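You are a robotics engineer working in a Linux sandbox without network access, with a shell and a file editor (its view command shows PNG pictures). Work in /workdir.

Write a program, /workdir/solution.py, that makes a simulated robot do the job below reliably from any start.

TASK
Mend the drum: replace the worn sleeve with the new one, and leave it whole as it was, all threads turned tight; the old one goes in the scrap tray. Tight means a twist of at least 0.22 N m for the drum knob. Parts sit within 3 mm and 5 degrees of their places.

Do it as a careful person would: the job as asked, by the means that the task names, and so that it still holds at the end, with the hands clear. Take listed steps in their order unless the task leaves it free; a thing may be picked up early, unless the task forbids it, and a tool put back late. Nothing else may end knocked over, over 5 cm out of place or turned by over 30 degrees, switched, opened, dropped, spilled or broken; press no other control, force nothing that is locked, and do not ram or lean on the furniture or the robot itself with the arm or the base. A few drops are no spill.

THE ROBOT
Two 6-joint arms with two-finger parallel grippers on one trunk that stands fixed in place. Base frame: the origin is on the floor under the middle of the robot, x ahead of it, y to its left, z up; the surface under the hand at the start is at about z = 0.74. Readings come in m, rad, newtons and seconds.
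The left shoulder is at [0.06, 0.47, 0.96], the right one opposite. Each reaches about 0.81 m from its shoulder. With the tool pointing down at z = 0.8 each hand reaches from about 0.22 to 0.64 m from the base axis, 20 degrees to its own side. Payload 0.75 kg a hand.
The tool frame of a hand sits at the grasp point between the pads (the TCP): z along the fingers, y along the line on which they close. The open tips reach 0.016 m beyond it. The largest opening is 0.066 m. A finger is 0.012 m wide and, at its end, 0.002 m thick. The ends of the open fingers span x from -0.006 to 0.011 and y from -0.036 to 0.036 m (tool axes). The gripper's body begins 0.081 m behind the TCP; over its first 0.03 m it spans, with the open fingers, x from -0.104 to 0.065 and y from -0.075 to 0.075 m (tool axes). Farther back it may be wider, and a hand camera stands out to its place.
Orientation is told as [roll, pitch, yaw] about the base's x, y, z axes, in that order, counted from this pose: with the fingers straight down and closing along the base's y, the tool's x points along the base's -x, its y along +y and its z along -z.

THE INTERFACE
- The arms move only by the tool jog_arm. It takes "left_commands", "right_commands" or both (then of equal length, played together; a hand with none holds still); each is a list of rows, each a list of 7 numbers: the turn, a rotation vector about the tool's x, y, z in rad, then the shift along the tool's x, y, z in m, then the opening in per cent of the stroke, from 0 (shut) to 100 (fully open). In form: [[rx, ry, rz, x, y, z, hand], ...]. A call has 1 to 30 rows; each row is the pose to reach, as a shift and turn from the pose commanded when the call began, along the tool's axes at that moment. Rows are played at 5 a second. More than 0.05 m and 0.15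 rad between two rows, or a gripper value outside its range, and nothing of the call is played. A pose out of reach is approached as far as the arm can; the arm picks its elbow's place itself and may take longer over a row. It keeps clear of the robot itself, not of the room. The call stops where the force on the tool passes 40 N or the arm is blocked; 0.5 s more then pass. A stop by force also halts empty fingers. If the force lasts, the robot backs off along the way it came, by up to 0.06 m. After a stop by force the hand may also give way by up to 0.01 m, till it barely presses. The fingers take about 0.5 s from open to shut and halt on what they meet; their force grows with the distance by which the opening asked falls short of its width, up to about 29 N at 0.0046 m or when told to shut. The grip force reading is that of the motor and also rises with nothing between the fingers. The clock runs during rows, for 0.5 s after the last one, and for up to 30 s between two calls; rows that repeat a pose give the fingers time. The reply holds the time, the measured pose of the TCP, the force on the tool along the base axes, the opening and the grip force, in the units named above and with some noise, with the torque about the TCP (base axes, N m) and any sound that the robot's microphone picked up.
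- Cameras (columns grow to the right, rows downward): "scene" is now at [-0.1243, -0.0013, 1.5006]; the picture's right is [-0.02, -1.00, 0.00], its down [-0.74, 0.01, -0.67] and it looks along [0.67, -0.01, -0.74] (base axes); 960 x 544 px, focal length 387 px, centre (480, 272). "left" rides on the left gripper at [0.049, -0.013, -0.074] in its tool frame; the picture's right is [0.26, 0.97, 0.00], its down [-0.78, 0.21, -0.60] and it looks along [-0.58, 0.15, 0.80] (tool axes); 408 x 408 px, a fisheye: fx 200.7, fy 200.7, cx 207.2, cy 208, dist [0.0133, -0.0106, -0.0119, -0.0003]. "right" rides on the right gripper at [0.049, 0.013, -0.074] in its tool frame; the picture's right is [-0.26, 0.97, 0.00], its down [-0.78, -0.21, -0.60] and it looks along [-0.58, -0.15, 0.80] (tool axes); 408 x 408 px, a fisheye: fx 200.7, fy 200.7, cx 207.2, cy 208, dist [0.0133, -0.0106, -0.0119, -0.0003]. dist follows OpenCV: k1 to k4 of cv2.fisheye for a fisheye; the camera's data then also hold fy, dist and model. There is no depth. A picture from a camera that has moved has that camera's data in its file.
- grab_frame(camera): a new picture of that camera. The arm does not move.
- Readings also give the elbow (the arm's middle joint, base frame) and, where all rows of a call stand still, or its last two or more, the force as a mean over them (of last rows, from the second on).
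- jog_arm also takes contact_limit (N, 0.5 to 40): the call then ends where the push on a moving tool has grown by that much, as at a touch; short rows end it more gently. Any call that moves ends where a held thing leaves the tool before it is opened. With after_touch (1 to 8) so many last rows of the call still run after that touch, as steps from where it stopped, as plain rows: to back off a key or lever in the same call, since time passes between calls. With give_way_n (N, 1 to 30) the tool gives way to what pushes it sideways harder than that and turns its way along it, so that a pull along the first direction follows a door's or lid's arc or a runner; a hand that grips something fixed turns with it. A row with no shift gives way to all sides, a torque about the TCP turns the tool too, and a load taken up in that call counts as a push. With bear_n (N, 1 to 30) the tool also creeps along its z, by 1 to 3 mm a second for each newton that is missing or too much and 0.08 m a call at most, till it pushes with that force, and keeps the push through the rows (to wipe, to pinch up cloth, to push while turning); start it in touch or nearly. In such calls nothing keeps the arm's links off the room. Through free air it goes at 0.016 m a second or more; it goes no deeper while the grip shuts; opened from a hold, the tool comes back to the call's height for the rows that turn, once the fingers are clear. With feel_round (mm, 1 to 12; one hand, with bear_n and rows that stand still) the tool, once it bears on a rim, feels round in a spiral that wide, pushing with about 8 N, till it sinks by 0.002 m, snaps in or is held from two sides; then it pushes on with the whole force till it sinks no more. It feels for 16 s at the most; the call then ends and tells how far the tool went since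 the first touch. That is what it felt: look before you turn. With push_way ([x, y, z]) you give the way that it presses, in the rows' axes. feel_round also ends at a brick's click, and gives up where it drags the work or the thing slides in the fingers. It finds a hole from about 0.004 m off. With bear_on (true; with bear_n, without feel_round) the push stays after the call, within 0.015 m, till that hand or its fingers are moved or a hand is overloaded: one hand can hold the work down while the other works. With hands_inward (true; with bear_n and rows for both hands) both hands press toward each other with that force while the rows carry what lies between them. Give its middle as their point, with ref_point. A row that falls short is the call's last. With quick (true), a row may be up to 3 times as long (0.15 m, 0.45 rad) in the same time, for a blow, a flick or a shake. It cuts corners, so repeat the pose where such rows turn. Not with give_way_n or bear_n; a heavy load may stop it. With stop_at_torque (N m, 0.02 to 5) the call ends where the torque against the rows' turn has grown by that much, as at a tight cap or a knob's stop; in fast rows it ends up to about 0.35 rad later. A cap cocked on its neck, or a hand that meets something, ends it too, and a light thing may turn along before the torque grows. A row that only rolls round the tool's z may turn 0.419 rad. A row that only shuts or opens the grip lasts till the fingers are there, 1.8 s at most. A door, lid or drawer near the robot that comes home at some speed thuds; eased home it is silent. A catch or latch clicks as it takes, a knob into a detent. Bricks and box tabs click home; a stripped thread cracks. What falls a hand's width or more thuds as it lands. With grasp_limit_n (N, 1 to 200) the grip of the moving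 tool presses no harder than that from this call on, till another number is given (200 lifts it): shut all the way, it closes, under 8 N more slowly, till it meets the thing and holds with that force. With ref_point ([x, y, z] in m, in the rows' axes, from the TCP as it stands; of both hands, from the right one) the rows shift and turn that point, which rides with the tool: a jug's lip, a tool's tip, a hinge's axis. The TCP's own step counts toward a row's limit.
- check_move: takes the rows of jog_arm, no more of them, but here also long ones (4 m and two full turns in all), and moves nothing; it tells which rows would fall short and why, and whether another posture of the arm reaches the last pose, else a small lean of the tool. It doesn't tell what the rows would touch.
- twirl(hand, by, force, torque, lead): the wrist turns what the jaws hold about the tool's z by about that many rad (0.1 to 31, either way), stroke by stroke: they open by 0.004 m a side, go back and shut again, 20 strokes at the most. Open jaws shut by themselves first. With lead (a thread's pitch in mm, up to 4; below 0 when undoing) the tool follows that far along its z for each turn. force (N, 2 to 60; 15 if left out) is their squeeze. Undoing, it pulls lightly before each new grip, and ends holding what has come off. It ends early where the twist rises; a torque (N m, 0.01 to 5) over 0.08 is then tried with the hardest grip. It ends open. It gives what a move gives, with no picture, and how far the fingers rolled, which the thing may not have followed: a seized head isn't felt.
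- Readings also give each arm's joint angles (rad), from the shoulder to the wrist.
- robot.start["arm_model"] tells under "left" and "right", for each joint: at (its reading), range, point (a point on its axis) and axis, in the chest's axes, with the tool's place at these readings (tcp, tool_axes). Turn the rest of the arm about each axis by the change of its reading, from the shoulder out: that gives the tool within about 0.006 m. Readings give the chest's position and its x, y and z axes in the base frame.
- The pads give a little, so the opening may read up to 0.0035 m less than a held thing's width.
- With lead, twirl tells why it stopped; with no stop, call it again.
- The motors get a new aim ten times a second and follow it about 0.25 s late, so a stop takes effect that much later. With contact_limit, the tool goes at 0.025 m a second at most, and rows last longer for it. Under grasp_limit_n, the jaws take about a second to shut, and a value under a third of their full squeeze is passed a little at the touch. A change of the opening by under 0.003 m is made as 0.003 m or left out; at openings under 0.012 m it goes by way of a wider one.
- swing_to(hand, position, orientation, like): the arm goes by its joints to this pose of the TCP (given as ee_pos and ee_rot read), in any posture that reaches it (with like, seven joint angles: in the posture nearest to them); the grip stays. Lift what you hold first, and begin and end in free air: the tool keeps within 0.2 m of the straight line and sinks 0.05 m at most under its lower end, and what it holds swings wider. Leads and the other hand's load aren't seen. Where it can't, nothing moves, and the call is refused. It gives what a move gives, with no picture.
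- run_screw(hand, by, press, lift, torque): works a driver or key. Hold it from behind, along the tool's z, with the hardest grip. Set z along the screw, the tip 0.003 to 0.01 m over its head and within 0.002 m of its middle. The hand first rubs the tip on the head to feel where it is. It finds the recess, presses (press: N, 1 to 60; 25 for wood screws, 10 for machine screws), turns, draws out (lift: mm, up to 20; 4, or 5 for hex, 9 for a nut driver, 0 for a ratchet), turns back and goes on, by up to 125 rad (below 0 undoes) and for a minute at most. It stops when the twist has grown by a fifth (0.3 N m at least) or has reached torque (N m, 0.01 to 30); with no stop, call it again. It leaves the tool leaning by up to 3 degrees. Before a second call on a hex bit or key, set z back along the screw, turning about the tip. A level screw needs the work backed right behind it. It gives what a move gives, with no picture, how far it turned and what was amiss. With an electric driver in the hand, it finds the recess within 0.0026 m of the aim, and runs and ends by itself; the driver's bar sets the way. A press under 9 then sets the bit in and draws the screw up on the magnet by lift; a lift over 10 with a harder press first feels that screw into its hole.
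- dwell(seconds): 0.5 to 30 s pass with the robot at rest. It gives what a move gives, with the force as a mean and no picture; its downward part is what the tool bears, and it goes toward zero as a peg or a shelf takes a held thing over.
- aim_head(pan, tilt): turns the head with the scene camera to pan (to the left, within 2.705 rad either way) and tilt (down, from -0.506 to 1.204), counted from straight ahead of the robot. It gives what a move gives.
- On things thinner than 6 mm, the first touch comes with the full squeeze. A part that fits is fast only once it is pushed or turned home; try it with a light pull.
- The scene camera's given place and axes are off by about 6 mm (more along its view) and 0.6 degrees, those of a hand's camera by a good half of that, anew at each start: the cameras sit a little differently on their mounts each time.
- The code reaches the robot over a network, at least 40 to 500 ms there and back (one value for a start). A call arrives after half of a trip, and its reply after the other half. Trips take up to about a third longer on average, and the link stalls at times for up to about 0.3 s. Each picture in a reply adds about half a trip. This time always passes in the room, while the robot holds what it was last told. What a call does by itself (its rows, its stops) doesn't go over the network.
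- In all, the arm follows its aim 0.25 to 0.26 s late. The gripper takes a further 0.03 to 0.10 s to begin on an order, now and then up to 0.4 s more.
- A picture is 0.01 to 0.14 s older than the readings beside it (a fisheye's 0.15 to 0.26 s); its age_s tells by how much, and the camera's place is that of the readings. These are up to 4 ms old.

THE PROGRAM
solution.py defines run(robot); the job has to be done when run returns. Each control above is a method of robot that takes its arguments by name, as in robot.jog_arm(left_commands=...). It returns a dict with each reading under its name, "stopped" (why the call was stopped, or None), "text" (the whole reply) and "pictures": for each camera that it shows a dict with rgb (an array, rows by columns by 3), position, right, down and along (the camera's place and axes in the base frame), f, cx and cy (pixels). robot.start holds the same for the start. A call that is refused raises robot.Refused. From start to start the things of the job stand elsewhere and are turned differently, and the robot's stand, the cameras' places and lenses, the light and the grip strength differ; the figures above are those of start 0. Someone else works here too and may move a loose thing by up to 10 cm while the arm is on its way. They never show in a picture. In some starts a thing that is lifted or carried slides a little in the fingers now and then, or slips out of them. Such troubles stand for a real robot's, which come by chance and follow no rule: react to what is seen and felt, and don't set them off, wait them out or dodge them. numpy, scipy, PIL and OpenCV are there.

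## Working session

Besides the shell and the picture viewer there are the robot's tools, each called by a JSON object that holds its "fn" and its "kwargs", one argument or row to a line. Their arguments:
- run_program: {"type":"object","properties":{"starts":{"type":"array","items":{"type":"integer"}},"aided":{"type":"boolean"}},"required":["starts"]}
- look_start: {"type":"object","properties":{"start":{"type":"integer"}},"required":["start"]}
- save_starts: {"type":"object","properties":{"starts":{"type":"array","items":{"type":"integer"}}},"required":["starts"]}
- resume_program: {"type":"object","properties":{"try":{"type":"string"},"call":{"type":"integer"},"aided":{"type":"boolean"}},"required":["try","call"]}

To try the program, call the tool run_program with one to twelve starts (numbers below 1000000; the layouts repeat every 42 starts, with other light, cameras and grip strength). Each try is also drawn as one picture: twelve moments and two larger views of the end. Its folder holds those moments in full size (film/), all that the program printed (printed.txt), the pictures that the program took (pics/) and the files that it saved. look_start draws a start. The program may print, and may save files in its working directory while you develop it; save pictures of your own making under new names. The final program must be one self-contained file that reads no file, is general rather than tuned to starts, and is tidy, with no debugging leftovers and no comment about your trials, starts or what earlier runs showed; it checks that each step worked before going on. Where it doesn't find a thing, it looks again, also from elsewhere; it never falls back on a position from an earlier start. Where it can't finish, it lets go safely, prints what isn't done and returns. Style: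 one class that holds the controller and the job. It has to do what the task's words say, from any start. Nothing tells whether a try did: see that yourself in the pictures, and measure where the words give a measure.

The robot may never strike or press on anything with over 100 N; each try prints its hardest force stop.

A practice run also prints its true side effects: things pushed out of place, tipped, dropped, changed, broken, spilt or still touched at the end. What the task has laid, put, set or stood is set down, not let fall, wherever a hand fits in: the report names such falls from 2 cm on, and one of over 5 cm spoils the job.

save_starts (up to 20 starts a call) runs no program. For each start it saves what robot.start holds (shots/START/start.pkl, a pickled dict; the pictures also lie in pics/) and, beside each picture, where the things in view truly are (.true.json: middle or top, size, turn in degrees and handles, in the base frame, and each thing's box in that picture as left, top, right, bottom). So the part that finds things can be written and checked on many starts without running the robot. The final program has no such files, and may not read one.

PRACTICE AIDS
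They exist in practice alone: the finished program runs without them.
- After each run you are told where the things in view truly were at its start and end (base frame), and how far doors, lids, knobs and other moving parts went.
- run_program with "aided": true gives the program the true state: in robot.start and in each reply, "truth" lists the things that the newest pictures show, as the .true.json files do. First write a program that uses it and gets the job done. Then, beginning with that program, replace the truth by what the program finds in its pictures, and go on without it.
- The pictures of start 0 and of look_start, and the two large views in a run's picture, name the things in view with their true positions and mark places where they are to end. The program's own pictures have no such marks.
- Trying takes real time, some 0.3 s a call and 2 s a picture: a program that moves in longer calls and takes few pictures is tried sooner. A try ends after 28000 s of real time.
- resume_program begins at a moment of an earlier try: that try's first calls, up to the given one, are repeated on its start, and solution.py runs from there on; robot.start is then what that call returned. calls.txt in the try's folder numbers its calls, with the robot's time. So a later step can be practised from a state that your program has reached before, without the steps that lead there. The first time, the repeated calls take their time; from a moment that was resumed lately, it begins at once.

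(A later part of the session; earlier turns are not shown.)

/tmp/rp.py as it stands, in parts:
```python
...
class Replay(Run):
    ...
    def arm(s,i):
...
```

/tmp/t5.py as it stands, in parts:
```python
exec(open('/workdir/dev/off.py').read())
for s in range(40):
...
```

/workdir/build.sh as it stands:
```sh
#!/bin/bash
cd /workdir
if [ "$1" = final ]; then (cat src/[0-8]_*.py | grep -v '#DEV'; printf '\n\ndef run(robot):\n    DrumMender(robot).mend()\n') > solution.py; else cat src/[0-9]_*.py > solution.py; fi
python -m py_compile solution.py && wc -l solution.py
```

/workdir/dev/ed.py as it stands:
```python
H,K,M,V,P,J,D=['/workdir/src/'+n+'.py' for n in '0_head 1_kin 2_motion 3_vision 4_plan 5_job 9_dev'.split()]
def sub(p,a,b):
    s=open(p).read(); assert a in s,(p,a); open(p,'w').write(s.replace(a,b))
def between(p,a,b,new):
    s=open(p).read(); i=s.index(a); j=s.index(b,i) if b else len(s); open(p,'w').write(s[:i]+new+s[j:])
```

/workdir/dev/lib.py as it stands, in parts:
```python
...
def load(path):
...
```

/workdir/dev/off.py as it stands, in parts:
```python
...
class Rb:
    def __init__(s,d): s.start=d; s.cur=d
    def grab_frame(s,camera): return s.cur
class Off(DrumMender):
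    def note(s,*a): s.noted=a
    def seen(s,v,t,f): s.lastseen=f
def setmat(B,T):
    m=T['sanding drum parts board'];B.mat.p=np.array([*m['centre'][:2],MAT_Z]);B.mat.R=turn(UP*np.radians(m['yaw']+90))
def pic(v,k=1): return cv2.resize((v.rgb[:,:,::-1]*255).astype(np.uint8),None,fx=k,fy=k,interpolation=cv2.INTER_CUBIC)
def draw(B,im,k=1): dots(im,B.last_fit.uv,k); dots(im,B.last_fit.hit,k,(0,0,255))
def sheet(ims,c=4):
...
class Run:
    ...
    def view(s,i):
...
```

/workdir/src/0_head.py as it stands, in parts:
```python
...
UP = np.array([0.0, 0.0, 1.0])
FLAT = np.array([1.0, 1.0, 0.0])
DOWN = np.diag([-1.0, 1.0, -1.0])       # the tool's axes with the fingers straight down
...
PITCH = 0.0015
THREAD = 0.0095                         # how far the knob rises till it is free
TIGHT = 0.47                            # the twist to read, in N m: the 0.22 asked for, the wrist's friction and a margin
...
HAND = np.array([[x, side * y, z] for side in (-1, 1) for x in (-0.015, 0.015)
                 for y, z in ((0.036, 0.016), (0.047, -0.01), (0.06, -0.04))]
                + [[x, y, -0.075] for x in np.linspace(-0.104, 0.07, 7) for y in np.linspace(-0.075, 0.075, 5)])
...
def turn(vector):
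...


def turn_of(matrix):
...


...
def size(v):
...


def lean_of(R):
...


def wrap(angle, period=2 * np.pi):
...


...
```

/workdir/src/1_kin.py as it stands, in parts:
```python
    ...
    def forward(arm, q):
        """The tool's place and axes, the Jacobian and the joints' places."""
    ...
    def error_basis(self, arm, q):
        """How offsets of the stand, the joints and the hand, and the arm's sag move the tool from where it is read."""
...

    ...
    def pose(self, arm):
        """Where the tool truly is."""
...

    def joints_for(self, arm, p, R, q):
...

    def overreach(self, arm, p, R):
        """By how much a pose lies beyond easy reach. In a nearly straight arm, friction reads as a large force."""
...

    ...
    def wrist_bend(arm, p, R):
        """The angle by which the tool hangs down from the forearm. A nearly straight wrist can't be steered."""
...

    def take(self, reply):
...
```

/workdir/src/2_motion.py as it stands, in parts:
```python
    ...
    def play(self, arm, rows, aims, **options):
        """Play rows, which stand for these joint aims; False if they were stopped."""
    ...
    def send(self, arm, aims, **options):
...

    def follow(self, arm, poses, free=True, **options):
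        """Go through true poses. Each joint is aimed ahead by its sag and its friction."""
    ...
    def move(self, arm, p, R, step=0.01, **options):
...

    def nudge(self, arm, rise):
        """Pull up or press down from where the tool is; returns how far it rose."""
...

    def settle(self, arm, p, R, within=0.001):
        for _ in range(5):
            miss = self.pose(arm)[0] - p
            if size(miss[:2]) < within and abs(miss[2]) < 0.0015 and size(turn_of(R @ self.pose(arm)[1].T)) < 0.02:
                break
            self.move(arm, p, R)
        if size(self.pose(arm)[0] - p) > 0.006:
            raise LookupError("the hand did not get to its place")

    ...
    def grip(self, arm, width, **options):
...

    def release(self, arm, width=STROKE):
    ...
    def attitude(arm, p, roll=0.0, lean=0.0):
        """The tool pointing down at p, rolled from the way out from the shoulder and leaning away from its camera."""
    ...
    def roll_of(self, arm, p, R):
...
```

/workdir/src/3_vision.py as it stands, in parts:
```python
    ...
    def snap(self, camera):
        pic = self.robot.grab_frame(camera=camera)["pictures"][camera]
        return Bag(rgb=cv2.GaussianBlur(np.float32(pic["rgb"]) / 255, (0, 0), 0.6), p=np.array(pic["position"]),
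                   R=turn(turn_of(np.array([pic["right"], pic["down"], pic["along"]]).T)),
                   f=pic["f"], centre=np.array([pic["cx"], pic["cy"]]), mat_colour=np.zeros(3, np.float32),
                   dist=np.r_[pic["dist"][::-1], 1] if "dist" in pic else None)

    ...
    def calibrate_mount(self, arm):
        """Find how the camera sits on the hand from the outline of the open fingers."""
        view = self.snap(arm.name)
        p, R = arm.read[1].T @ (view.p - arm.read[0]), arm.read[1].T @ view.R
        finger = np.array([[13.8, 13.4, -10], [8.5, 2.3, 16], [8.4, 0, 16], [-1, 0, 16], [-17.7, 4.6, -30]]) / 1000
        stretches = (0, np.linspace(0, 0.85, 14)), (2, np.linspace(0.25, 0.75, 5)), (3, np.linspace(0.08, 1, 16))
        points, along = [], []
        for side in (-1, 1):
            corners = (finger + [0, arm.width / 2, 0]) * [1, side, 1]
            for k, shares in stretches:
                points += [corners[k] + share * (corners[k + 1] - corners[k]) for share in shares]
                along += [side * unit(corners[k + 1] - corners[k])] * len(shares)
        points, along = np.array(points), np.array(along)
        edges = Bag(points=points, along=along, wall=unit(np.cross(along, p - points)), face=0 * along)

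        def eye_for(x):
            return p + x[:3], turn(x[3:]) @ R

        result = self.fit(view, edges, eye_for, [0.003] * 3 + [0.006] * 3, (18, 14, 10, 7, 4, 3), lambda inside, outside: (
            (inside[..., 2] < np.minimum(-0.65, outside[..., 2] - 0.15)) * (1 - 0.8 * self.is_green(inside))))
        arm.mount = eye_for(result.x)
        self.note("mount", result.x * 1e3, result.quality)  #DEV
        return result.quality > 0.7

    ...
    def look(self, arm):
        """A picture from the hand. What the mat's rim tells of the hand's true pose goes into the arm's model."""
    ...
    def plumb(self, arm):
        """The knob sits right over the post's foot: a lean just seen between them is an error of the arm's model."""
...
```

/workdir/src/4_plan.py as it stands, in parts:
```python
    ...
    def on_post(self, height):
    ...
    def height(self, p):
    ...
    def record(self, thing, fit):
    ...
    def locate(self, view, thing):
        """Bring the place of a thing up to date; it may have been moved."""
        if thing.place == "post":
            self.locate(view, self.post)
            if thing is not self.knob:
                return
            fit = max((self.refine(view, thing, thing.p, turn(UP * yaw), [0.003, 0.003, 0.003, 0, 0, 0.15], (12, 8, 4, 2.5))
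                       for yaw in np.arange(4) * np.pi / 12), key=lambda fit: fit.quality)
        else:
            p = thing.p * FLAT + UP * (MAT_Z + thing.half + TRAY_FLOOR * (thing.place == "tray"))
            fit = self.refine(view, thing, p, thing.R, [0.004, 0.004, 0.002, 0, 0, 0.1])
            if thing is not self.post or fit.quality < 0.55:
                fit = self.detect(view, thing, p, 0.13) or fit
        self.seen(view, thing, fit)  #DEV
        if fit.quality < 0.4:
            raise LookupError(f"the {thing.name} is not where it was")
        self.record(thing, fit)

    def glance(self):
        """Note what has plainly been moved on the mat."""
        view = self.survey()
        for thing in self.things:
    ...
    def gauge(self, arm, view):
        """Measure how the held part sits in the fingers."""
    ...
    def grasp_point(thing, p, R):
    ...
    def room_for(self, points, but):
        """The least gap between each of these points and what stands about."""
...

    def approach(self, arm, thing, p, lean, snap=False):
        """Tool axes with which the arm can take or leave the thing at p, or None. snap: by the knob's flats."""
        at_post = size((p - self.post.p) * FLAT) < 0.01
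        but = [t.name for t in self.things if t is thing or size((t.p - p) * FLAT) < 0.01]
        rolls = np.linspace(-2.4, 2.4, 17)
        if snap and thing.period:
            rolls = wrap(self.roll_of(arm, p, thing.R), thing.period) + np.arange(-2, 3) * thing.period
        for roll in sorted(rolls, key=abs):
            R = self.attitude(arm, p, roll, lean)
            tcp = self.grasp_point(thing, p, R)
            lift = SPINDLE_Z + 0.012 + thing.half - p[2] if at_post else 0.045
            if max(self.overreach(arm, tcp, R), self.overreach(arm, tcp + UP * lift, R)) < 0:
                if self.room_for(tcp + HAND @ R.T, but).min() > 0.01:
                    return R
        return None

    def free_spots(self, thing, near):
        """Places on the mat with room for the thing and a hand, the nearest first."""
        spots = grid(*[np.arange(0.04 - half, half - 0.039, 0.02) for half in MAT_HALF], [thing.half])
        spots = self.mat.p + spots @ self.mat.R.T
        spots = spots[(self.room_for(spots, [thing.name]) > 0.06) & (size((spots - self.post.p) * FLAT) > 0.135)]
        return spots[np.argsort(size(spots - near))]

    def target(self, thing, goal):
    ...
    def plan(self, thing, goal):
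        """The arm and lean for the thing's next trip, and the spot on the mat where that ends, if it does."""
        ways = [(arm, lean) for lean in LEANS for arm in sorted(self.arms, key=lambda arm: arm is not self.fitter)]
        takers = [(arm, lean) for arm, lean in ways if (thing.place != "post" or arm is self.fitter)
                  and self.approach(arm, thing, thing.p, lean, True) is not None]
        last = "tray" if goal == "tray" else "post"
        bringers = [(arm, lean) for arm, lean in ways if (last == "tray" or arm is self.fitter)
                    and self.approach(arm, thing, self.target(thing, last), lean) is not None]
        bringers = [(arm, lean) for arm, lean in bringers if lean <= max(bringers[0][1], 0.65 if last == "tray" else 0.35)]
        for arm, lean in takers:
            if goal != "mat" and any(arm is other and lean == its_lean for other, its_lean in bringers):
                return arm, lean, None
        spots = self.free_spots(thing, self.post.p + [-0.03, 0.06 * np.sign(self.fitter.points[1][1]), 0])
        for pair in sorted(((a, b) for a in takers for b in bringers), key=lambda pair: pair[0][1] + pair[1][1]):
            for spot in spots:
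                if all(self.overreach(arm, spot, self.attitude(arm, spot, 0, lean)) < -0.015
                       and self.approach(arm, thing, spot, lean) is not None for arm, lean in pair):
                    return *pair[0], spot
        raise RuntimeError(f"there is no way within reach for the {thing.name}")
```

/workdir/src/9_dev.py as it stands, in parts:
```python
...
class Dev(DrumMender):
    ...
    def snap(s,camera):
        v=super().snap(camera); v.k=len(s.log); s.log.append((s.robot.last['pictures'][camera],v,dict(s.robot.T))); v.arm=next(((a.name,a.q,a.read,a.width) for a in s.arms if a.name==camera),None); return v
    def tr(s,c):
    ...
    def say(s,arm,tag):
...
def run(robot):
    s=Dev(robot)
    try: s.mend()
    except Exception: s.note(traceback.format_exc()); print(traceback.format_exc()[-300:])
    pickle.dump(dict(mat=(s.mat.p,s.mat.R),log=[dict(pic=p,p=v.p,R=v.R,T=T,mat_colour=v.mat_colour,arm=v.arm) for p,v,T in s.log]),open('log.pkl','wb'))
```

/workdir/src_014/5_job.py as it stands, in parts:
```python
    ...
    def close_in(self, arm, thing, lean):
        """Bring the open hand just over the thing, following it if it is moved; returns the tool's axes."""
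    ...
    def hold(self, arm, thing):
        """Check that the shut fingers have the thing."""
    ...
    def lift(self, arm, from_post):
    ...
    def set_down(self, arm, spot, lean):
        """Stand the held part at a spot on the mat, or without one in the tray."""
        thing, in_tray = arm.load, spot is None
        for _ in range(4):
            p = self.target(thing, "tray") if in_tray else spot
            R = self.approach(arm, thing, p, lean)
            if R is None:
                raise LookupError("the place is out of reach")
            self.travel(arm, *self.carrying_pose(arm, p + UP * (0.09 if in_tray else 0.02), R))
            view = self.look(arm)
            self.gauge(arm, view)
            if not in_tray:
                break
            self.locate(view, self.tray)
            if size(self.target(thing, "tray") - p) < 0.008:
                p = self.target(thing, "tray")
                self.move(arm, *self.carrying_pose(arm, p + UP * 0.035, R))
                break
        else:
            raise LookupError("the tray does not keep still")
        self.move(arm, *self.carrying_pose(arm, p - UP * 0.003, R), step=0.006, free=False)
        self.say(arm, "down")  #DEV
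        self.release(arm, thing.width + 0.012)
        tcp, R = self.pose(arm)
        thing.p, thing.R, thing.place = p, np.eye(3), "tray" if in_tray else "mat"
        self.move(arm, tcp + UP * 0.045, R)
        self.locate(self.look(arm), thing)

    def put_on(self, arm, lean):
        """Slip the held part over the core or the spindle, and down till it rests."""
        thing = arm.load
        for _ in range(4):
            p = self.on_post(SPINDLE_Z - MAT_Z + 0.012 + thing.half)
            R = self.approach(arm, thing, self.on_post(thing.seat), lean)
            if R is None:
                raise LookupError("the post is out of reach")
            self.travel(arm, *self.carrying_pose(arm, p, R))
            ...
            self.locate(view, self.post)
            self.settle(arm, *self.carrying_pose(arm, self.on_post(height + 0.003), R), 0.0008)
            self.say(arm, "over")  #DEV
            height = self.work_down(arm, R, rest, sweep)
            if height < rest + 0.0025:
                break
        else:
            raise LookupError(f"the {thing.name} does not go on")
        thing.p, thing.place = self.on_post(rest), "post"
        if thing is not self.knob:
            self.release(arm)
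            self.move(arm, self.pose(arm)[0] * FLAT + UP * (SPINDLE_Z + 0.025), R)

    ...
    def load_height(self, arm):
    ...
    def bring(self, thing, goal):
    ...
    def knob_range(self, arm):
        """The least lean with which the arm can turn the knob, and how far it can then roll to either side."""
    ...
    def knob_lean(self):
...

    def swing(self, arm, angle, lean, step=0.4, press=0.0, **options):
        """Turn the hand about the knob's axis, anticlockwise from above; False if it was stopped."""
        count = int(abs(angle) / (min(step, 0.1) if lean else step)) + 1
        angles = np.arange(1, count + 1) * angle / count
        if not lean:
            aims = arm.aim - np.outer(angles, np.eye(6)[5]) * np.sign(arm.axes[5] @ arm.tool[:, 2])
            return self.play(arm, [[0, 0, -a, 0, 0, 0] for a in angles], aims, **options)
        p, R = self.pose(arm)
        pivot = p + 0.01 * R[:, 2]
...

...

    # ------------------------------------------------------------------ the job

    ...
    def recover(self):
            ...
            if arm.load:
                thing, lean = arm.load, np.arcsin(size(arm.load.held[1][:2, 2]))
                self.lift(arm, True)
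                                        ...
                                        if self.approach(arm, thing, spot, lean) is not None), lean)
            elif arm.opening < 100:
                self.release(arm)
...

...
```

```bash
cd /workdir && cat > /tmp/rp3.py <<'E'
exec(open('/tmp/rp.py').read())
r=Replay('014_start26'); B=r.B
for t in B.things:
    if t.name in r.ev[3]: B.record(t,Bag(p=r.ev[3][t.name],R=np.eye(3)))
a=r.arm(5); f0=B.fit; ims=[]
def fit(view,*A,**K):
    res=f0(view,*A,**K); print(A[-1],res.x*1e3,res.count); im=pic(view,1.2); draw(B,im,1.2); ims.append(im); return res
B.fit=fit; v=B.look(a); sheet(ims[-6:],3)
E
python /tmp/rp3.py
```

```text
[ 0.    0.    0.    0.1  -0.05  0.  ] [  5.46  11.46  -1.81  56.36 -36.52  -9.92] 52
[ 0.    0.    0.    0.05 -0.07  0.  ] [  5.36  11.37  -2.18  56.98 -37.34  -9.58] 52
[ 0.    0.    0.    0.08 -0.05  0.05] [  5.48  11.5   -1.72  56.25 -36.28  -9.96] 51
[ 0.    0.    0.    0.05 -0.05  0.  ] [  5.49  11.51  -1.68  56.19 -36.22 -10.03] 52
[ 0.    0.    0.    0.05 -0.05  0.03] [  5.54  11.57  -1.45  55.8  -35.68 -10.33] 52
[ 0.    0.    0.    0.08 -0.07  0.  ] [  5.46  11.46  -1.81  56.33 -36.52  -9.8 ] 51
[ 0.    0.    0.    0.08 -0.05 -0.02] [  5.47  11.47  -1.75  56.24 -36.38  -9.87] 52
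[ 0.    0.    0.    0.08 -0.05  0.  ] [  5.5   11.51  -1.64  56.07 -36.11 -10.04] 52
[ 0.    0.    0.    0.08 -0.05  0.03] [  5.53  11.56  -1.49  55.87 -35.78 -10.25] 52
[ 0.    0.    0.    0.08 -0.02  0.  ] [  5.48  11.5   -1.7   56.18 -36.23  -9.98] 52
```

View /workdir/v/z.png

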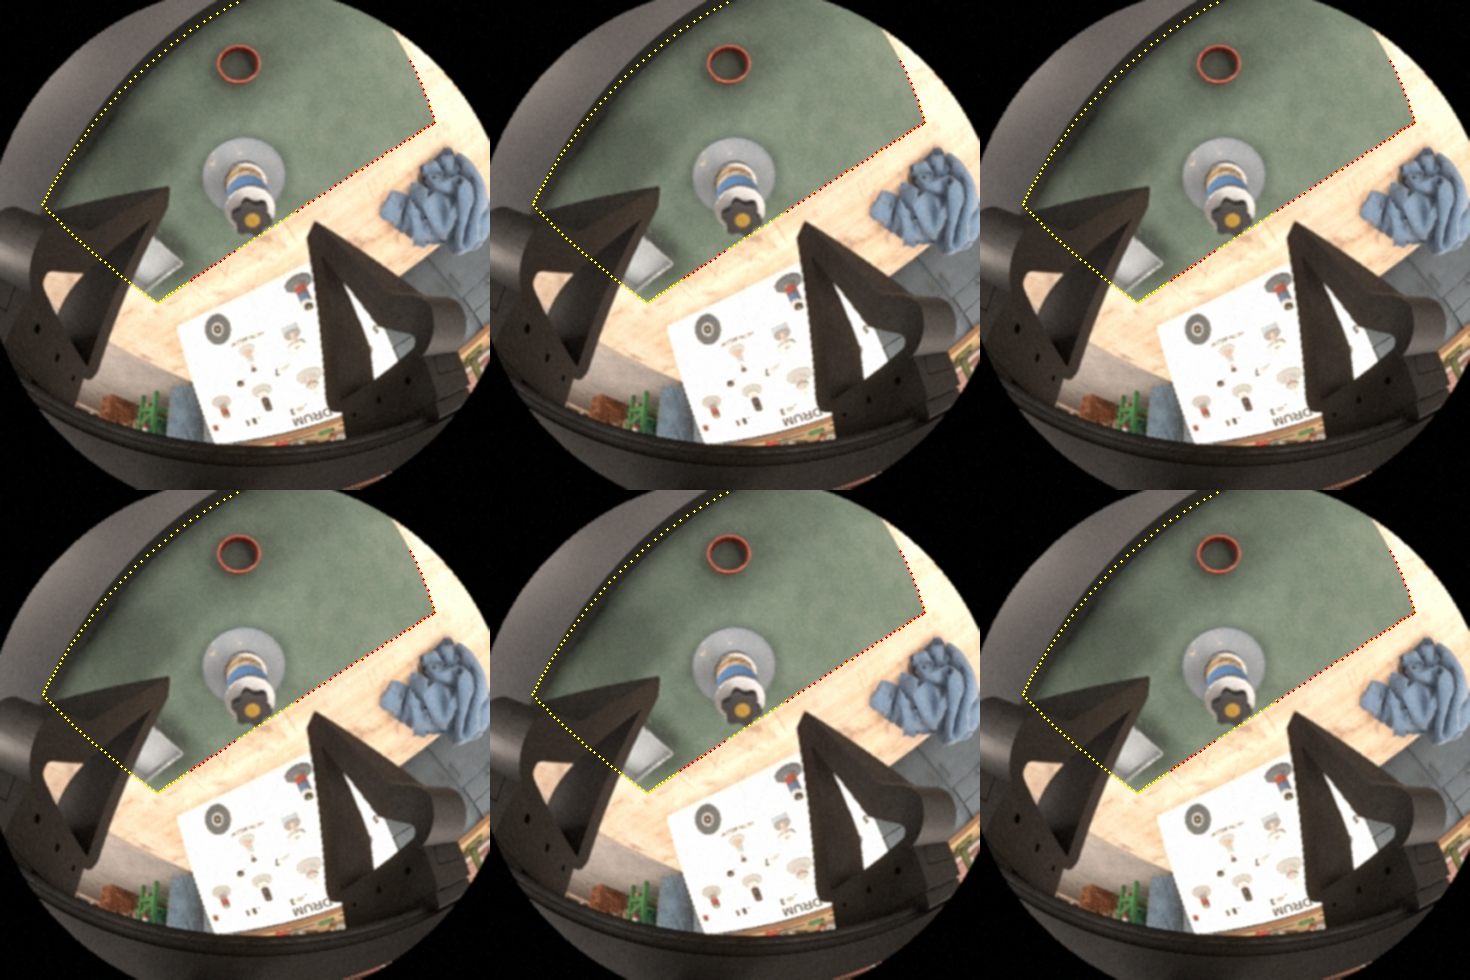

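```bash
cd /workdir && cat > /tmp/rp3.py <<'E'
exec(open('/tmp/rp.py').read())
r=Replay('014_start26'); B=r.B
for t in B.things:
    if t.name in r.ev[3]: B.record(t,Bag(p=r.ev[3][t.name],R=np.eye(3)))
ims=[]
for i in (5,6,7,8,9,11,12):
    a=r.arm(i); v=B.look(a); im=pic(v,1.2); draw(B,im,1.2); ims.append(im); B.locate(v,B.knob); print(i,v.fit.x*1e3,B.post.p*1e3,(B.knob.p-B.post.p)*1e3,a.q); print('   ',a.bias*1e3)
sheet(ims[-6:],3)
E
python /tmp/rp3.py
```

```text
5 [  5.46  11.46  -1.81  56.36 -36.52  -9.92] [381.77  82.49 757.83] [  1.6    1.05 118.7 ] [0.96 0.32 1.25 0.   1.58 0.01]
    [ -1.25   1.26   0.24   0.4   -0.49  -1.47   1.56   1.5    2.89 -60.84  19.34  -6.77   1.52   1.94  -0.62   0.13]
6 [ 0.01 -0.4  -0.42  0.93  0.28  1.35] [381.78  83.97 758.63] [  1.1    0.83 117.24] [ 0.88  0.54  1.1   0.03  1.51 -0.13]
    [ -1.26   0.97   0.62   0.44  -0.46  -1.45   1.83   2.33   3.08 -61.32  18.61  -5.48   2.7    2.06  -0.7    0.04]
7 [-1.95 -1.33  2.99 -1.   -2.02 -1.01] [380.35  82.83 760.18] [  0.59   1.54 118.99] [0.88 0.58 1.16 0.05 1.39 0.51]
    [ -2.68  -0.02   1.95   0.66  -0.62  -0.17   2.95   0.64   2.99 -61.17  19.82  -6.53  -0.16   1.98  -1.    -0.4 ]
8 [ 1.22  0.32 -3.49  2.03  0.48  1.27] [381.31  84.02 758.51] [  0.69   1.28 119.41] [0.86 0.55 1.22 0.06 1.34 0.5 ]
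    [ -1.68  -0.34  -0.1    0.51  -0.63  -0.5    2.54   1.96   4.07 -64.03  19.39  -4.42   0.14   2.75  -0.84  -0.16]
9 [  5.61 -18.11  -4.93  24.51  32.27  30.8 ] [382.06  70.28 754.65] [  4.11  -2.86 118.3 ] [ 0.86  0.55  1.22  0.06  1.34 -1.59]
    [ 10.89 -21.26   3.39   3.77  -2.19   2.43   6.46  13.15   6.72 -61.83  45.25  19.44   4.99   5.55  -7.34  -5.72]
11 [-0.23  1.91  0.54 -2.68 -4.63 -3.88] [383.8   73.03 754.68] [  3.11  -3.77 116.76] [ 0.85  0.44  1.25  0.06  1.39 -0.57]
    [  9.16 -18.61   3.59   3.8   -2.12   2.98   5.18  13.59   5.02 -60.85  41.6   15.14   6.5    3.13  -7.89  -4.86]
12 [-0.28 -1.09  0.78  3.2  -3.52 -3.38] [384.27  71.07 753.14] [  2.44  -3.68 118.07] [ 0.87  0.53  1.25  0.06  1.3  -0.55]
    [  7.79 -20.01   2.98   3.68  -2.04   6.23   4.66  12.66   3.34 -63.44  43.84  11.65   5.81   1.71  -7.3   -3.42]
```

View /workdir/v/z.png

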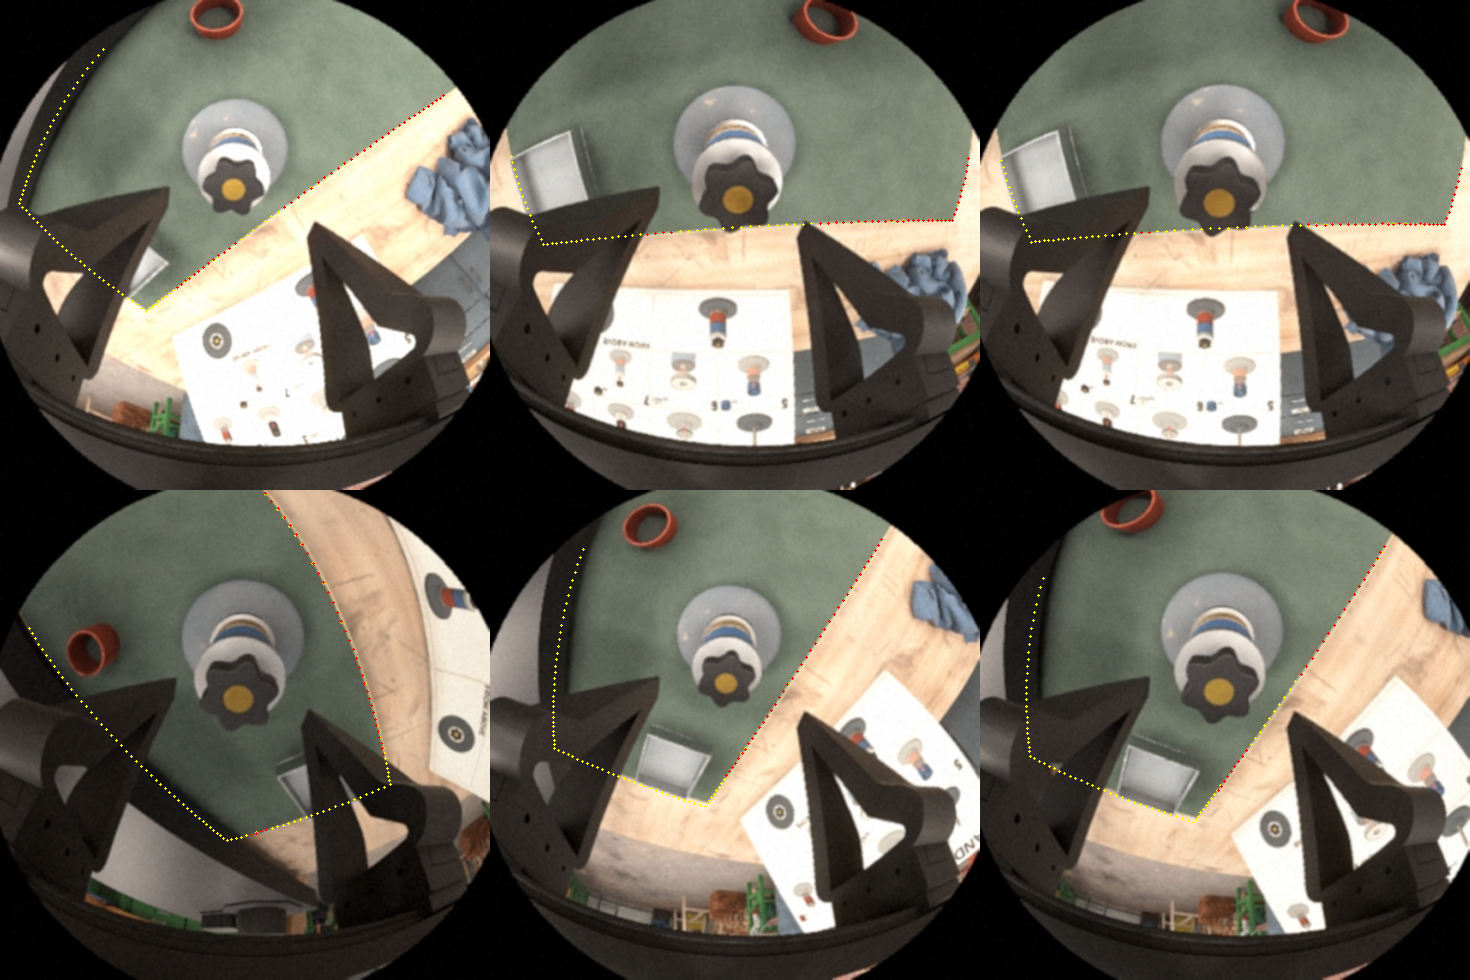

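```bash
cd /workdir && sed -n '17,23p' runs/014_start26/calls.txt; cat > /tmp/rp3.py <<'E'
exec(open('/tmp/rp.py').read())
import copy
r=Replay('014_start26'); B=r.B
for t in B.things:
    if t.name in r.ev[3]: B.record(t,Bag(p=r.ev[3][t.name],R=np.eye(3)))
for i in (5,6,7,8): a=r.arm(i); v=B.look(a); B.locate(v,B.knob)
print([ (k,x) for k,x in r.L[9]['pic'].items() if k=='age_s'],B.post.p*1e3)
b,d=a.bias.copy(),a.doubt.copy()
for lag in (0,0.02,0.04,0.05,0.06,0.07,0.08,0.1):
    a=r.arm(9); a.bias,a.doubt=b.copy(),d.copy(); a.q[5]+=lag; a.read=B.forward(a,a.q)[:2]
    v=B.look(a); B.locate(v,B.knob); print(lag,v.fit.x*1e3,B.post.p*1e3,(B.knob.p-B.post.p)*1e3)
E
python /tmp/rp3.py
```

```text
17 30.4 s jog_arm
18 30.5 s grab_frame
19 31.6 s jog_arm
20 33.4 s jog_arm
21 33.4 s grab_frame
22 33.6 s grab_frame
23 34.6 s jog_arm
[('age_s', 0.188)] [381.31  84.02 758.51]
0 [  5.6  -18.12  -4.92  24.47  32.2   30.81] [382.05  70.55 754.59] [  4.11  -3.14 118.38]
0.02 [ 1.66 -8.14 -1.28  8.93 14.71 12.73] [381.11  77.55 757.61] [  1.72  -0.69 119.  ]
0.04 [-2.93  2.54  2.82 -6.2  -5.15 -7.54] [379.93  85.61 760.69] [ -1.08   1.29 119.78]
0.05 [ -5.19   7.72   4.76 -12.56 -14.78 -17.64] [379.28  89.62 762.51] [ -2.34   2.25 119.92]
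0.06 [ -7.33  12.11   6.7  -17.85 -23.3  -26.88] [378.55  93.04 764.23] [ -3.46   3.03 120.19]
0.07 [ -9.34  15.92   8.56 -21.96 -30.44 -35.49] [377.7   96.09 765.86] [ -4.4    3.62 120.4 ]
0.08 [-10.02  17.33   8.63 -22.17 -31.37 -37.97] [377.17  97.47 765.71] [ -4.48   3.66 120.69]
0.1 [ -5.59  10.71   2.23  -9.13  -9.14 -19.07] [377.87  93.09 760.72] [ -1.44   1.8  119.29]
```

```bash
cd /workdir && cat > /tmp/e2.py <<'E'
exec(open('dev/ed.py').read())
sub(V,'''        pic = self.robot.grab_frame(camera=camera)["pictures"][camera]
''','''        """Take a picture after a pause: it is older than its readings, and must not show the last move."""
        self.take(self.robot.dwell(seconds=0.5))
        pic = self.robot.grab_frame(camera=camera)["pictures"][camera]
''')
sub('dev/off.py',"    def grab_frame(s,camera): return s.cur\nclass Off(DrumMender):\n","    def grab_frame(s,camera): return s.cur\n    def dwell(s,seconds): return None\nclass Off(DrumMender):\n    def take(s,r):\n        if r: super().take(r)\n")
# planning
sub(P,'def approach(self, arm, thing, p, lean, snap=False):','def approach(self, arm, thing, p, lean, snap=False, spare=0.0):')
sub(P,'''            if max(self.overreach(arm, tcp, R), self.overreach(arm, tcp + UP * lift, R)) < 0:
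                if self.room_for(tcp + HAND @ R.T, but).min() > 0.01:
                    return R
''','''            if (max(self.overreach(arm, tcp, R), self.overreach(arm, tcp + UP * lift, R)) < -spare
                    and self.wrist_bend(arm, tcp, self.attitude(arm, p, 0, lean)) > 0.25 + 10 * spare
                    and self.room_for(tcp + HAND @ R.T, but).min() > 0.006 + spare):
                return R
''')
sub(P,'''    def free_spots(self''','''    def can_serve(self, arm, thing, p, lean, snap=False):
        return self.approach(arm, thing, p, lean, snap, spare=0.004) is not None

    def free_spots(self''')
sub(P,'self.approach(arm, thing, thing.p, lean, True) is not None]','self.can_serve(arm, thing, thing.p, lean, True)]')
sub(P,'self.approach(arm, thing, self.target(thing, last), lean) is not None]','self.can_serve(arm, thing, self.target(thing, last), lean)]')
sub(P,'and self.approach(arm, thing, spot, lean) is not None for','and self.can_serve(arm, thing, spot, lean) for')
sub(P,'''        self.record(thing, fit)

    def glance''','''        self.record(thing, fit)
        if thing.place == "post" and fit.quality > 0.7 and self.height(thing.p) < thing.seat + THREAD - 0.002:
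            self.plumb(view.arm)

    def glance''')
sub(V,'''        view = self.snap(arm.name)
        basis = self.error_basis(arm, arm.q)
''','''        view = self.snap(arm.name)
        view.arm = arm
        basis = self.error_basis(arm, arm.q)
''')
sub(D,"v.arm=next(","v.state=next(")
sub(D,"arm=v.arm)","arm=v.state)")
sub(J,'''        self.say(arm, "down")  #DEV
''','''        self.say(arm, "down")  #DEV
        if self.load_height(arm) > self.height(p) + 0.007:
            raise LookupError(f"something is in the way of the {thing.name}")
''')
sub(J,'''        thing.p, thing.place = self.on_post(rest), "post"
''','''        self.gauge(arm, self.look(arm)); self.note("SEATED", thing.name, self.load_height(arm) - rest, height - rest)  #DEV
        thing.p, thing.place = self.on_post(rest), "post"
''')
between(J,'    def swing(','    # ------------------------------------------------------------------ the job','''    def knob_gap(self):
        return self.height(self.knob.p) - self.knob.seat

    def swing(self, arm, angle, lean, step=0.4, press=0.0, **options):
        """Turn the hand about the knob's axis, anticlockwise from above; False if it was stopped."""
        count = int(abs(angle) / (min(step, 0.1) if lean else step)) + 1
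        angles = np.arange(1, count + 1) * angle / count
        if not lean:
            aims = arm.aim - np.outer(angles, np.eye(6)[5]) * np.sign(arm.axes[5] @ arm.tool[:, 2])
            return self.play(arm, [[0, 0, -a, 0, 0, 0] for a in angles], aims, **options)
        p = self.knob.p
        attitudes = [self.attitude(arm, p, roll, lean) for roll in self.roll_of(arm, p, self.pose(arm)[1]) + angles]
        poses = [(self.grasp_point(self.knob, p - UP * press, R), R) for R in attitudes]
        return self.follow(arm, poses, free=arm.opening > 0, **options)

    def seize_knob(self, arm, way):
        """Take the knob by its flats at the start of a stroke; returns the lean and the stroke's angle."""
        knob = self.knob
        lean, limit = self.knob_range(arm)
        self.release(arm, 0.06)
        roll = self.roll_of(arm, knob.p, self.pose(arm)[1])
        R = self.attitude(arm, knob.p, roll, lean)
        if size(self.pose(arm)[0] - self.grasp_point(knob, knob.p, R)) > 0.01 or size(turn_of(self.pose(arm)[1].T @ R)) > 0.1:
            self.move(arm, self.grasp_point(knob, knob.p, R), R)
        self.swing(arm, -way * ((limit + way * roll) // knob.period) * knob.period, lean)
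        before = knob.p
        self.locate(self.look(arm), knob)
        if size((knob.p - before) * FLAT) > 0.008:
            raise LookupError("the post has been moved")
        roll = self.roll_of(arm, knob.p, self.pose(arm)[1])
        roll += wrap(self.roll_of(arm, knob.p, knob.R) - roll, knob.period)
        R = self.attitude(arm, knob.p, roll, lean)
        self.settle(arm, self.grasp_point(knob, knob.p, R), R, 0.0013)
        self.grip(arm, 0, grasp_limit_n=200)
        if abs(arm.width - knob.width) > 0.004:
            raise LookupError("the fingers missed the knob")
        return lean, way * limit - roll

    def unscrew(self):
        """Turn the knob till a light pull lifts it off, and stand it on the mat."""
        arm, knob = self.fitter, self.knob
        if knob.place != "post":
            return
        self.close_in(arm, knob, self.knob_lean())
        for _ in range(40):
            lean, angle = self.seize_knob(arm, 1)
            gap = self.knob_gap()
            press = 0.009 if gap < 0.0015 else 0.002
            self.nudge(arm, -press)
            if gap < 0.0015:
                self.swing(arm, 0.3, lean, 0.05, press)
                self.say(arm, "crack")  #DEV
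                if arm.twist < -0.8:
                    self.swing(arm, -0.2, lean, 0.05, press)
                    raise LookupError("the knob does not come loose")
                angle -= 0.3
            self.swing(arm, angle, lean, press=0.002)
            if gap + PITCH * angle / (2 * np.pi) > THREAD - 0.0015:
                rise = self.nudge(arm, 0.005)
                self.say(arm, f"pull {gap * 1e3:.2f} {rise * 1e3:.1f}")  #DEV
                if rise > 0.0025:
                    p, R = self.pose(arm)
                    knob.p = p + 0.01 * R[:, 2] - UP * knob.pinch
                    knob.R = self.attitude(arm, p, self.roll_of(arm, p, R)) @ DOWN
                    spot = self.plan(knob, "mat")[2]
                    self.hold(arm, knob)
                    self.lift(arm, True)
                    self.set_down(arm, spot, lean)
                    return
                self.nudge(arm, -0.001 - rise)
        raise RuntimeError("the knob does not come off")

    def run_down(self, arm, angle, lean):
        """One clockwise stroke, near the seat in short pieces so that the post isn't turned along. False if it binds."""
        late = self.knob_gap() + PITCH * angle / (2 * np.pi) < 0.0015
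        press, pieces = (0.009, int(-angle / 0.25) + 1) if late else (0.004, 1)
        self.nudge(arm, -press)
        return all(self.swing(arm, angle / pieces, lean, 0.13 if late else 0.4, press, stop_at_torque=0.25)
                   and arm.twist < 0.35 for _ in range(pieces))

    def wind_up(self, arm):
        """Bear down and add twist in small steps; True if the knob holds against it."""
        self.nudge(arm, -0.009)
        twists = [0.0]
        while len(twists) < 10 and min(twists[-2:]) < TIGHT:
            p, R = self.pose(arm)
            Q = turn(-0.015 * UP)
            self.send(arm, [arm.aim + self.joints_for(arm, p + 0.01 * (R - Q @ R)[:, 2], Q @ R, arm.q) - arm.q])
            twists.append(arm.twist)
        self.say(arm, f"wind {twists}")  #DEV
        return min(twists[-2:]) >= TIGHT

    def screw(self):
        """Put the knob on and turn it tight. If it doesn't follow the thread, it is taken off again."""
        arm, knob = self.fitter, self.knob
        self.bring(knob, "post")
        if not arm.load:
            self.close_in(arm, knob, self.knob_lean())
        gaps = []
        while len(gaps) < 6 or gaps[-1] < gaps[-6] - 0.0008:
            lean, angle = self.seize_knob(arm, -1)
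            gaps.append(self.knob_gap())
            free = self.run_down(arm, angle, lean)
            self.say(arm, f"screw {gaps[-1] * 1e3:.1f}")  #DEV
            if not free and gaps[-1] < 0.0035 and self.wind_up(arm):
                self.release(arm)
                self.nudge(arm, 0.03)
                self.locate(self.look(arm), knob)
                self.note("FINAL", self.knob_gap())  #DEV
                return
        self.release(arm)
        self.unscrew()
        raise LookupError("the knob does not run down its thread")

''')
sub(J,'np.arcsin(size(arm.load.held[1][:2, 2]))','lean_of(arm.load.held[1])')
sub(J,'for _ in range(5):\n            try:','for _ in range(7):\n            try:')
E
python /tmp/e2.py && ./build.sh && cat /tmp/t5.py && timeout 500 python /tmp/t5.py
```

```text
1136 solution.py
exec(open('/workdir/dev/off.py').read())
for s in range(40):
    d=start(s);T=truth(s);B=Off(Rb(d)); t0=time.time()
    if 'sanding drum parts board' in T: setmat(B,T)
    else: B.find_mat()
    for th in B.things:
        th.p=np.array(T[NAMES[th.name]]['centre']) if NAMES[th.name] in T else B.detect(B.survey(),th,B.mat.p+UP*th.half,.4).p
    B.post.p[2]=.76
    B.fitter = min(B.arms, key=lambda arm: size(arm.points[1] - B.post.p)); o=[s,B.fitter.name[0],np.round(B.knob_range(B.fitter),2)]
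    for th,g in ((B.knob,'mat'),(B.flange, "mat"), (B.blue, "mat"), (B.worn, "tray"), (B.new, "post"),(B.blue, "post"), (B.flange, "post"), (B.knob, "post")):
        while th.place!=g and len(o)<20:
            a,l,sp=B.plan(th,g); o+=[th.name[0].upper()+a.name[0]+(str(l)[1:] if l else '')]
            th.p,th.place=(B.target(th,g),g) if sp is None else (sp,'mat')
    print(*o,'%.1f'%(time.time()-t0))
print(B.arms[0].limits,B.arms[0].at)
0 l [0.  2.6] Kl Fl Bl Wl.15 Wr Nl Bl Fl Kl 0.2
1 l [0.  2.6] Kl Fl Bl Wl.3 Nl Bl Fl Kl 0.2
2 l [0.  2.6] Kl Fl Bl Wl Wr Nl Bl Fl Kl 0.2
3 r [0.  2.6] Kr Fr Br Wr Nl Nr.3 Br Fr Kr 0.3
4 l [0.  2.6] Kl Fl Bl Wl.45 Nl Bl Fl Kl 0.2
5 l [0.  2.6] Kl Fl Bl Wl.3 Nl Bl Fl Kl 0.2
6 l [0.  2.6] Kl Fl Bl Wl Wr Nl Bl Fl Kl 0.2
7 l [0.  2.6] Kl Fl Bl Wl.3 Nl Bl Fl Kl 0.5
8 l [0.  2.6] Kl Fl Bl Wl.3 Nl Bl Fl Kl 0.2
9 l [0.  2.6] Kl Fl Bl Wl Wr Nl Bl Fl Kl 0.2
10 l [0.45 1.1 ] Kl.3 Fl.3 Bl.3 Wl.3 Wr Nl.3 Bl.3 Fl.3 Kl.3 0.3
11 l [0.  2.6] Kl Fl Bl Wl Wr Nl Bl Fl Kl 0.2
12 l [0.  2.6] Kl Fl Bl Wl Wr.15 Nl Bl Fl Kl 0.2
13 l [0.  2.6] Kl Fl Bl Wl Wr Nl Bl Fl Kl 0.6
14 l [0.  2.6] Kl Fl Bl Wl.3 Nl Bl Fl Kl 0.2
15 l [0.  2.6] Kl Fl Bl Wl.3 Wr Nl.45 Nl Bl Fl Kl 0.3
16 l [0.  2.6] Kl Fl Bl Wl Wr Nl.45 Nl Bl Fl Kl 0.2
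17 l [0.  2.6] Kl Fl Bl Wl Wr.3 Nl Bl Fl Kl 0.2
18 l [0.  2.6] Kl Fl Bl Wl.3 Wr Nl Bl Fl Kl 0.3
19 l [0.  2.6] Kl Fl Bl Wl.45 Nl Bl Fl Kl 0.2
20 l [0.45 1.1 ] Kl.3 Fl.3 Bl.3 Wl.3 Wr Nl.3 Bl.3 Fl.3 Kl.3 0.2
21 l [0.  2.6] Kl Fl Bl Wl Wr.15 Nl Bl Fl Kl 0.2
22 l [0.  2.6] Kl Fl Bl Wl Wr Nl Bl Fl Kl 0.2
23 l [0.  2.6] Kl.15 Fl Bl.15 Wl.3 Wr Nl.15 Bl.15 Fl Kl.15 0.2
24 l [0.3 1.2] Kl.15 Fl.15 Bl.15 Wl.15 Wr.15 Nl.15 Bl.15 Fl.15 Kl.15 0.2
25 l [0.  2.6] Kl Fl Bl Wl Wr Nl Bl Fl Kl 0.2
26 l [0.  2.6] Kl Fl Bl Wl Wr Nl Bl Fl Kl 0.2
27 l [0.  2.6] Kl Fl Bl Wl.45 Wr.15 Nl Bl Fl Kl 0.2
28 l [0.45 1.1 ] Kl.3 Fl.3 Bl.3 Wl.6 Wr Nl.3 Bl.3 Fl.3 Kl.3 1.1
29 l [0.3 1.2] Kl.15 Fl.15 Bl.3 Wl.3 Wr Nl.3 Bl.3 Fl.15 Kl.15 0.2
30 l [0.  2.6] Kl Fl Bl Wl Wr.3 Nl.3 Bl Fl Kl 0.2
31 l [0.3 1.2] Kl.3 Fl.15 Bl.3 Wl.3 Wr.15 Nl.3 Bl.3 Fl.15 Kl.15 0.2
32 l [0.  2.6] Kl Fl Bl Wl.3 Nl Bl Fl Kl 0.1
33 l [0.  2.6] Kl.15 Fl.15 Bl.15 Wl.15 Wr.15 Nl.15 Bl.15 Fl.15 Kl.15 0.2
34 l [0.  2.6] Kl Fl Bl Wl.3 Wr Nl Bl Fl Kl 0.2
35 l [0.  2.6] Kl Fl Bl Wl.15 Nl Bl Fl Kl 0.2
36 l [0.  2.6] Kl Fl Bl Wl.15 Nl Bl Fl Kl 0.1
37 l [0.  2.6] Kl Fl Bl Wl Wr Nl Bl Fl Kl 0.2
38 l [0.  2.6] Kl Fl Bl Wl Wr Nl Bl Fl Kl 0.2
39 r [0.15 1.1 ] Kr.15 Fr.15 Br.15 Wr.15 Nl Nr.15 Br.15 Fr.15 Kr.15 0.2
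[[-3.05  3.05]
 [-1.82  1.22]
 [ 0.03  3.11]
 [-3.05  3.05]
 [-1.83  2.2 ]
 [-3.05  3.05]] [0.95 0.5  0.99 0.   1.66 0.95]
```

```bash
cd /workdir && python - <<'E'
exec(open('dev/ed.py').read())
sub(J,'''                    self.set_down(arm, spot, lean)
                    return
''','''                    self.put_aside(arm, spot)
                    return
''')
between(J,'                thing, lean = arm.load, lean_of','            elif arm.opening','''                self.lift(arm, True)
                self.put_aside(arm, arm.load.p)
''')
sub(J,'''    def put_on(''','''    def put_aside(self, arm, near):
        """Stand the held part on the nearest free spot that the arm reaches with its present hold."""
        thing, lean = arm.load, lean_of(arm.load.held[1])
        spot = next((spot for spot in self.free_spots(thing, near) if self.can_serve(arm, thing, spot, lean)), None)
        if spot is None:
            raise RuntimeError(f"there is no room for the {thing.name}")
        self.set_down(arm, spot, lean)

    def put_on(''')
E
./build.sh
```

```text
1142 solution.py
```

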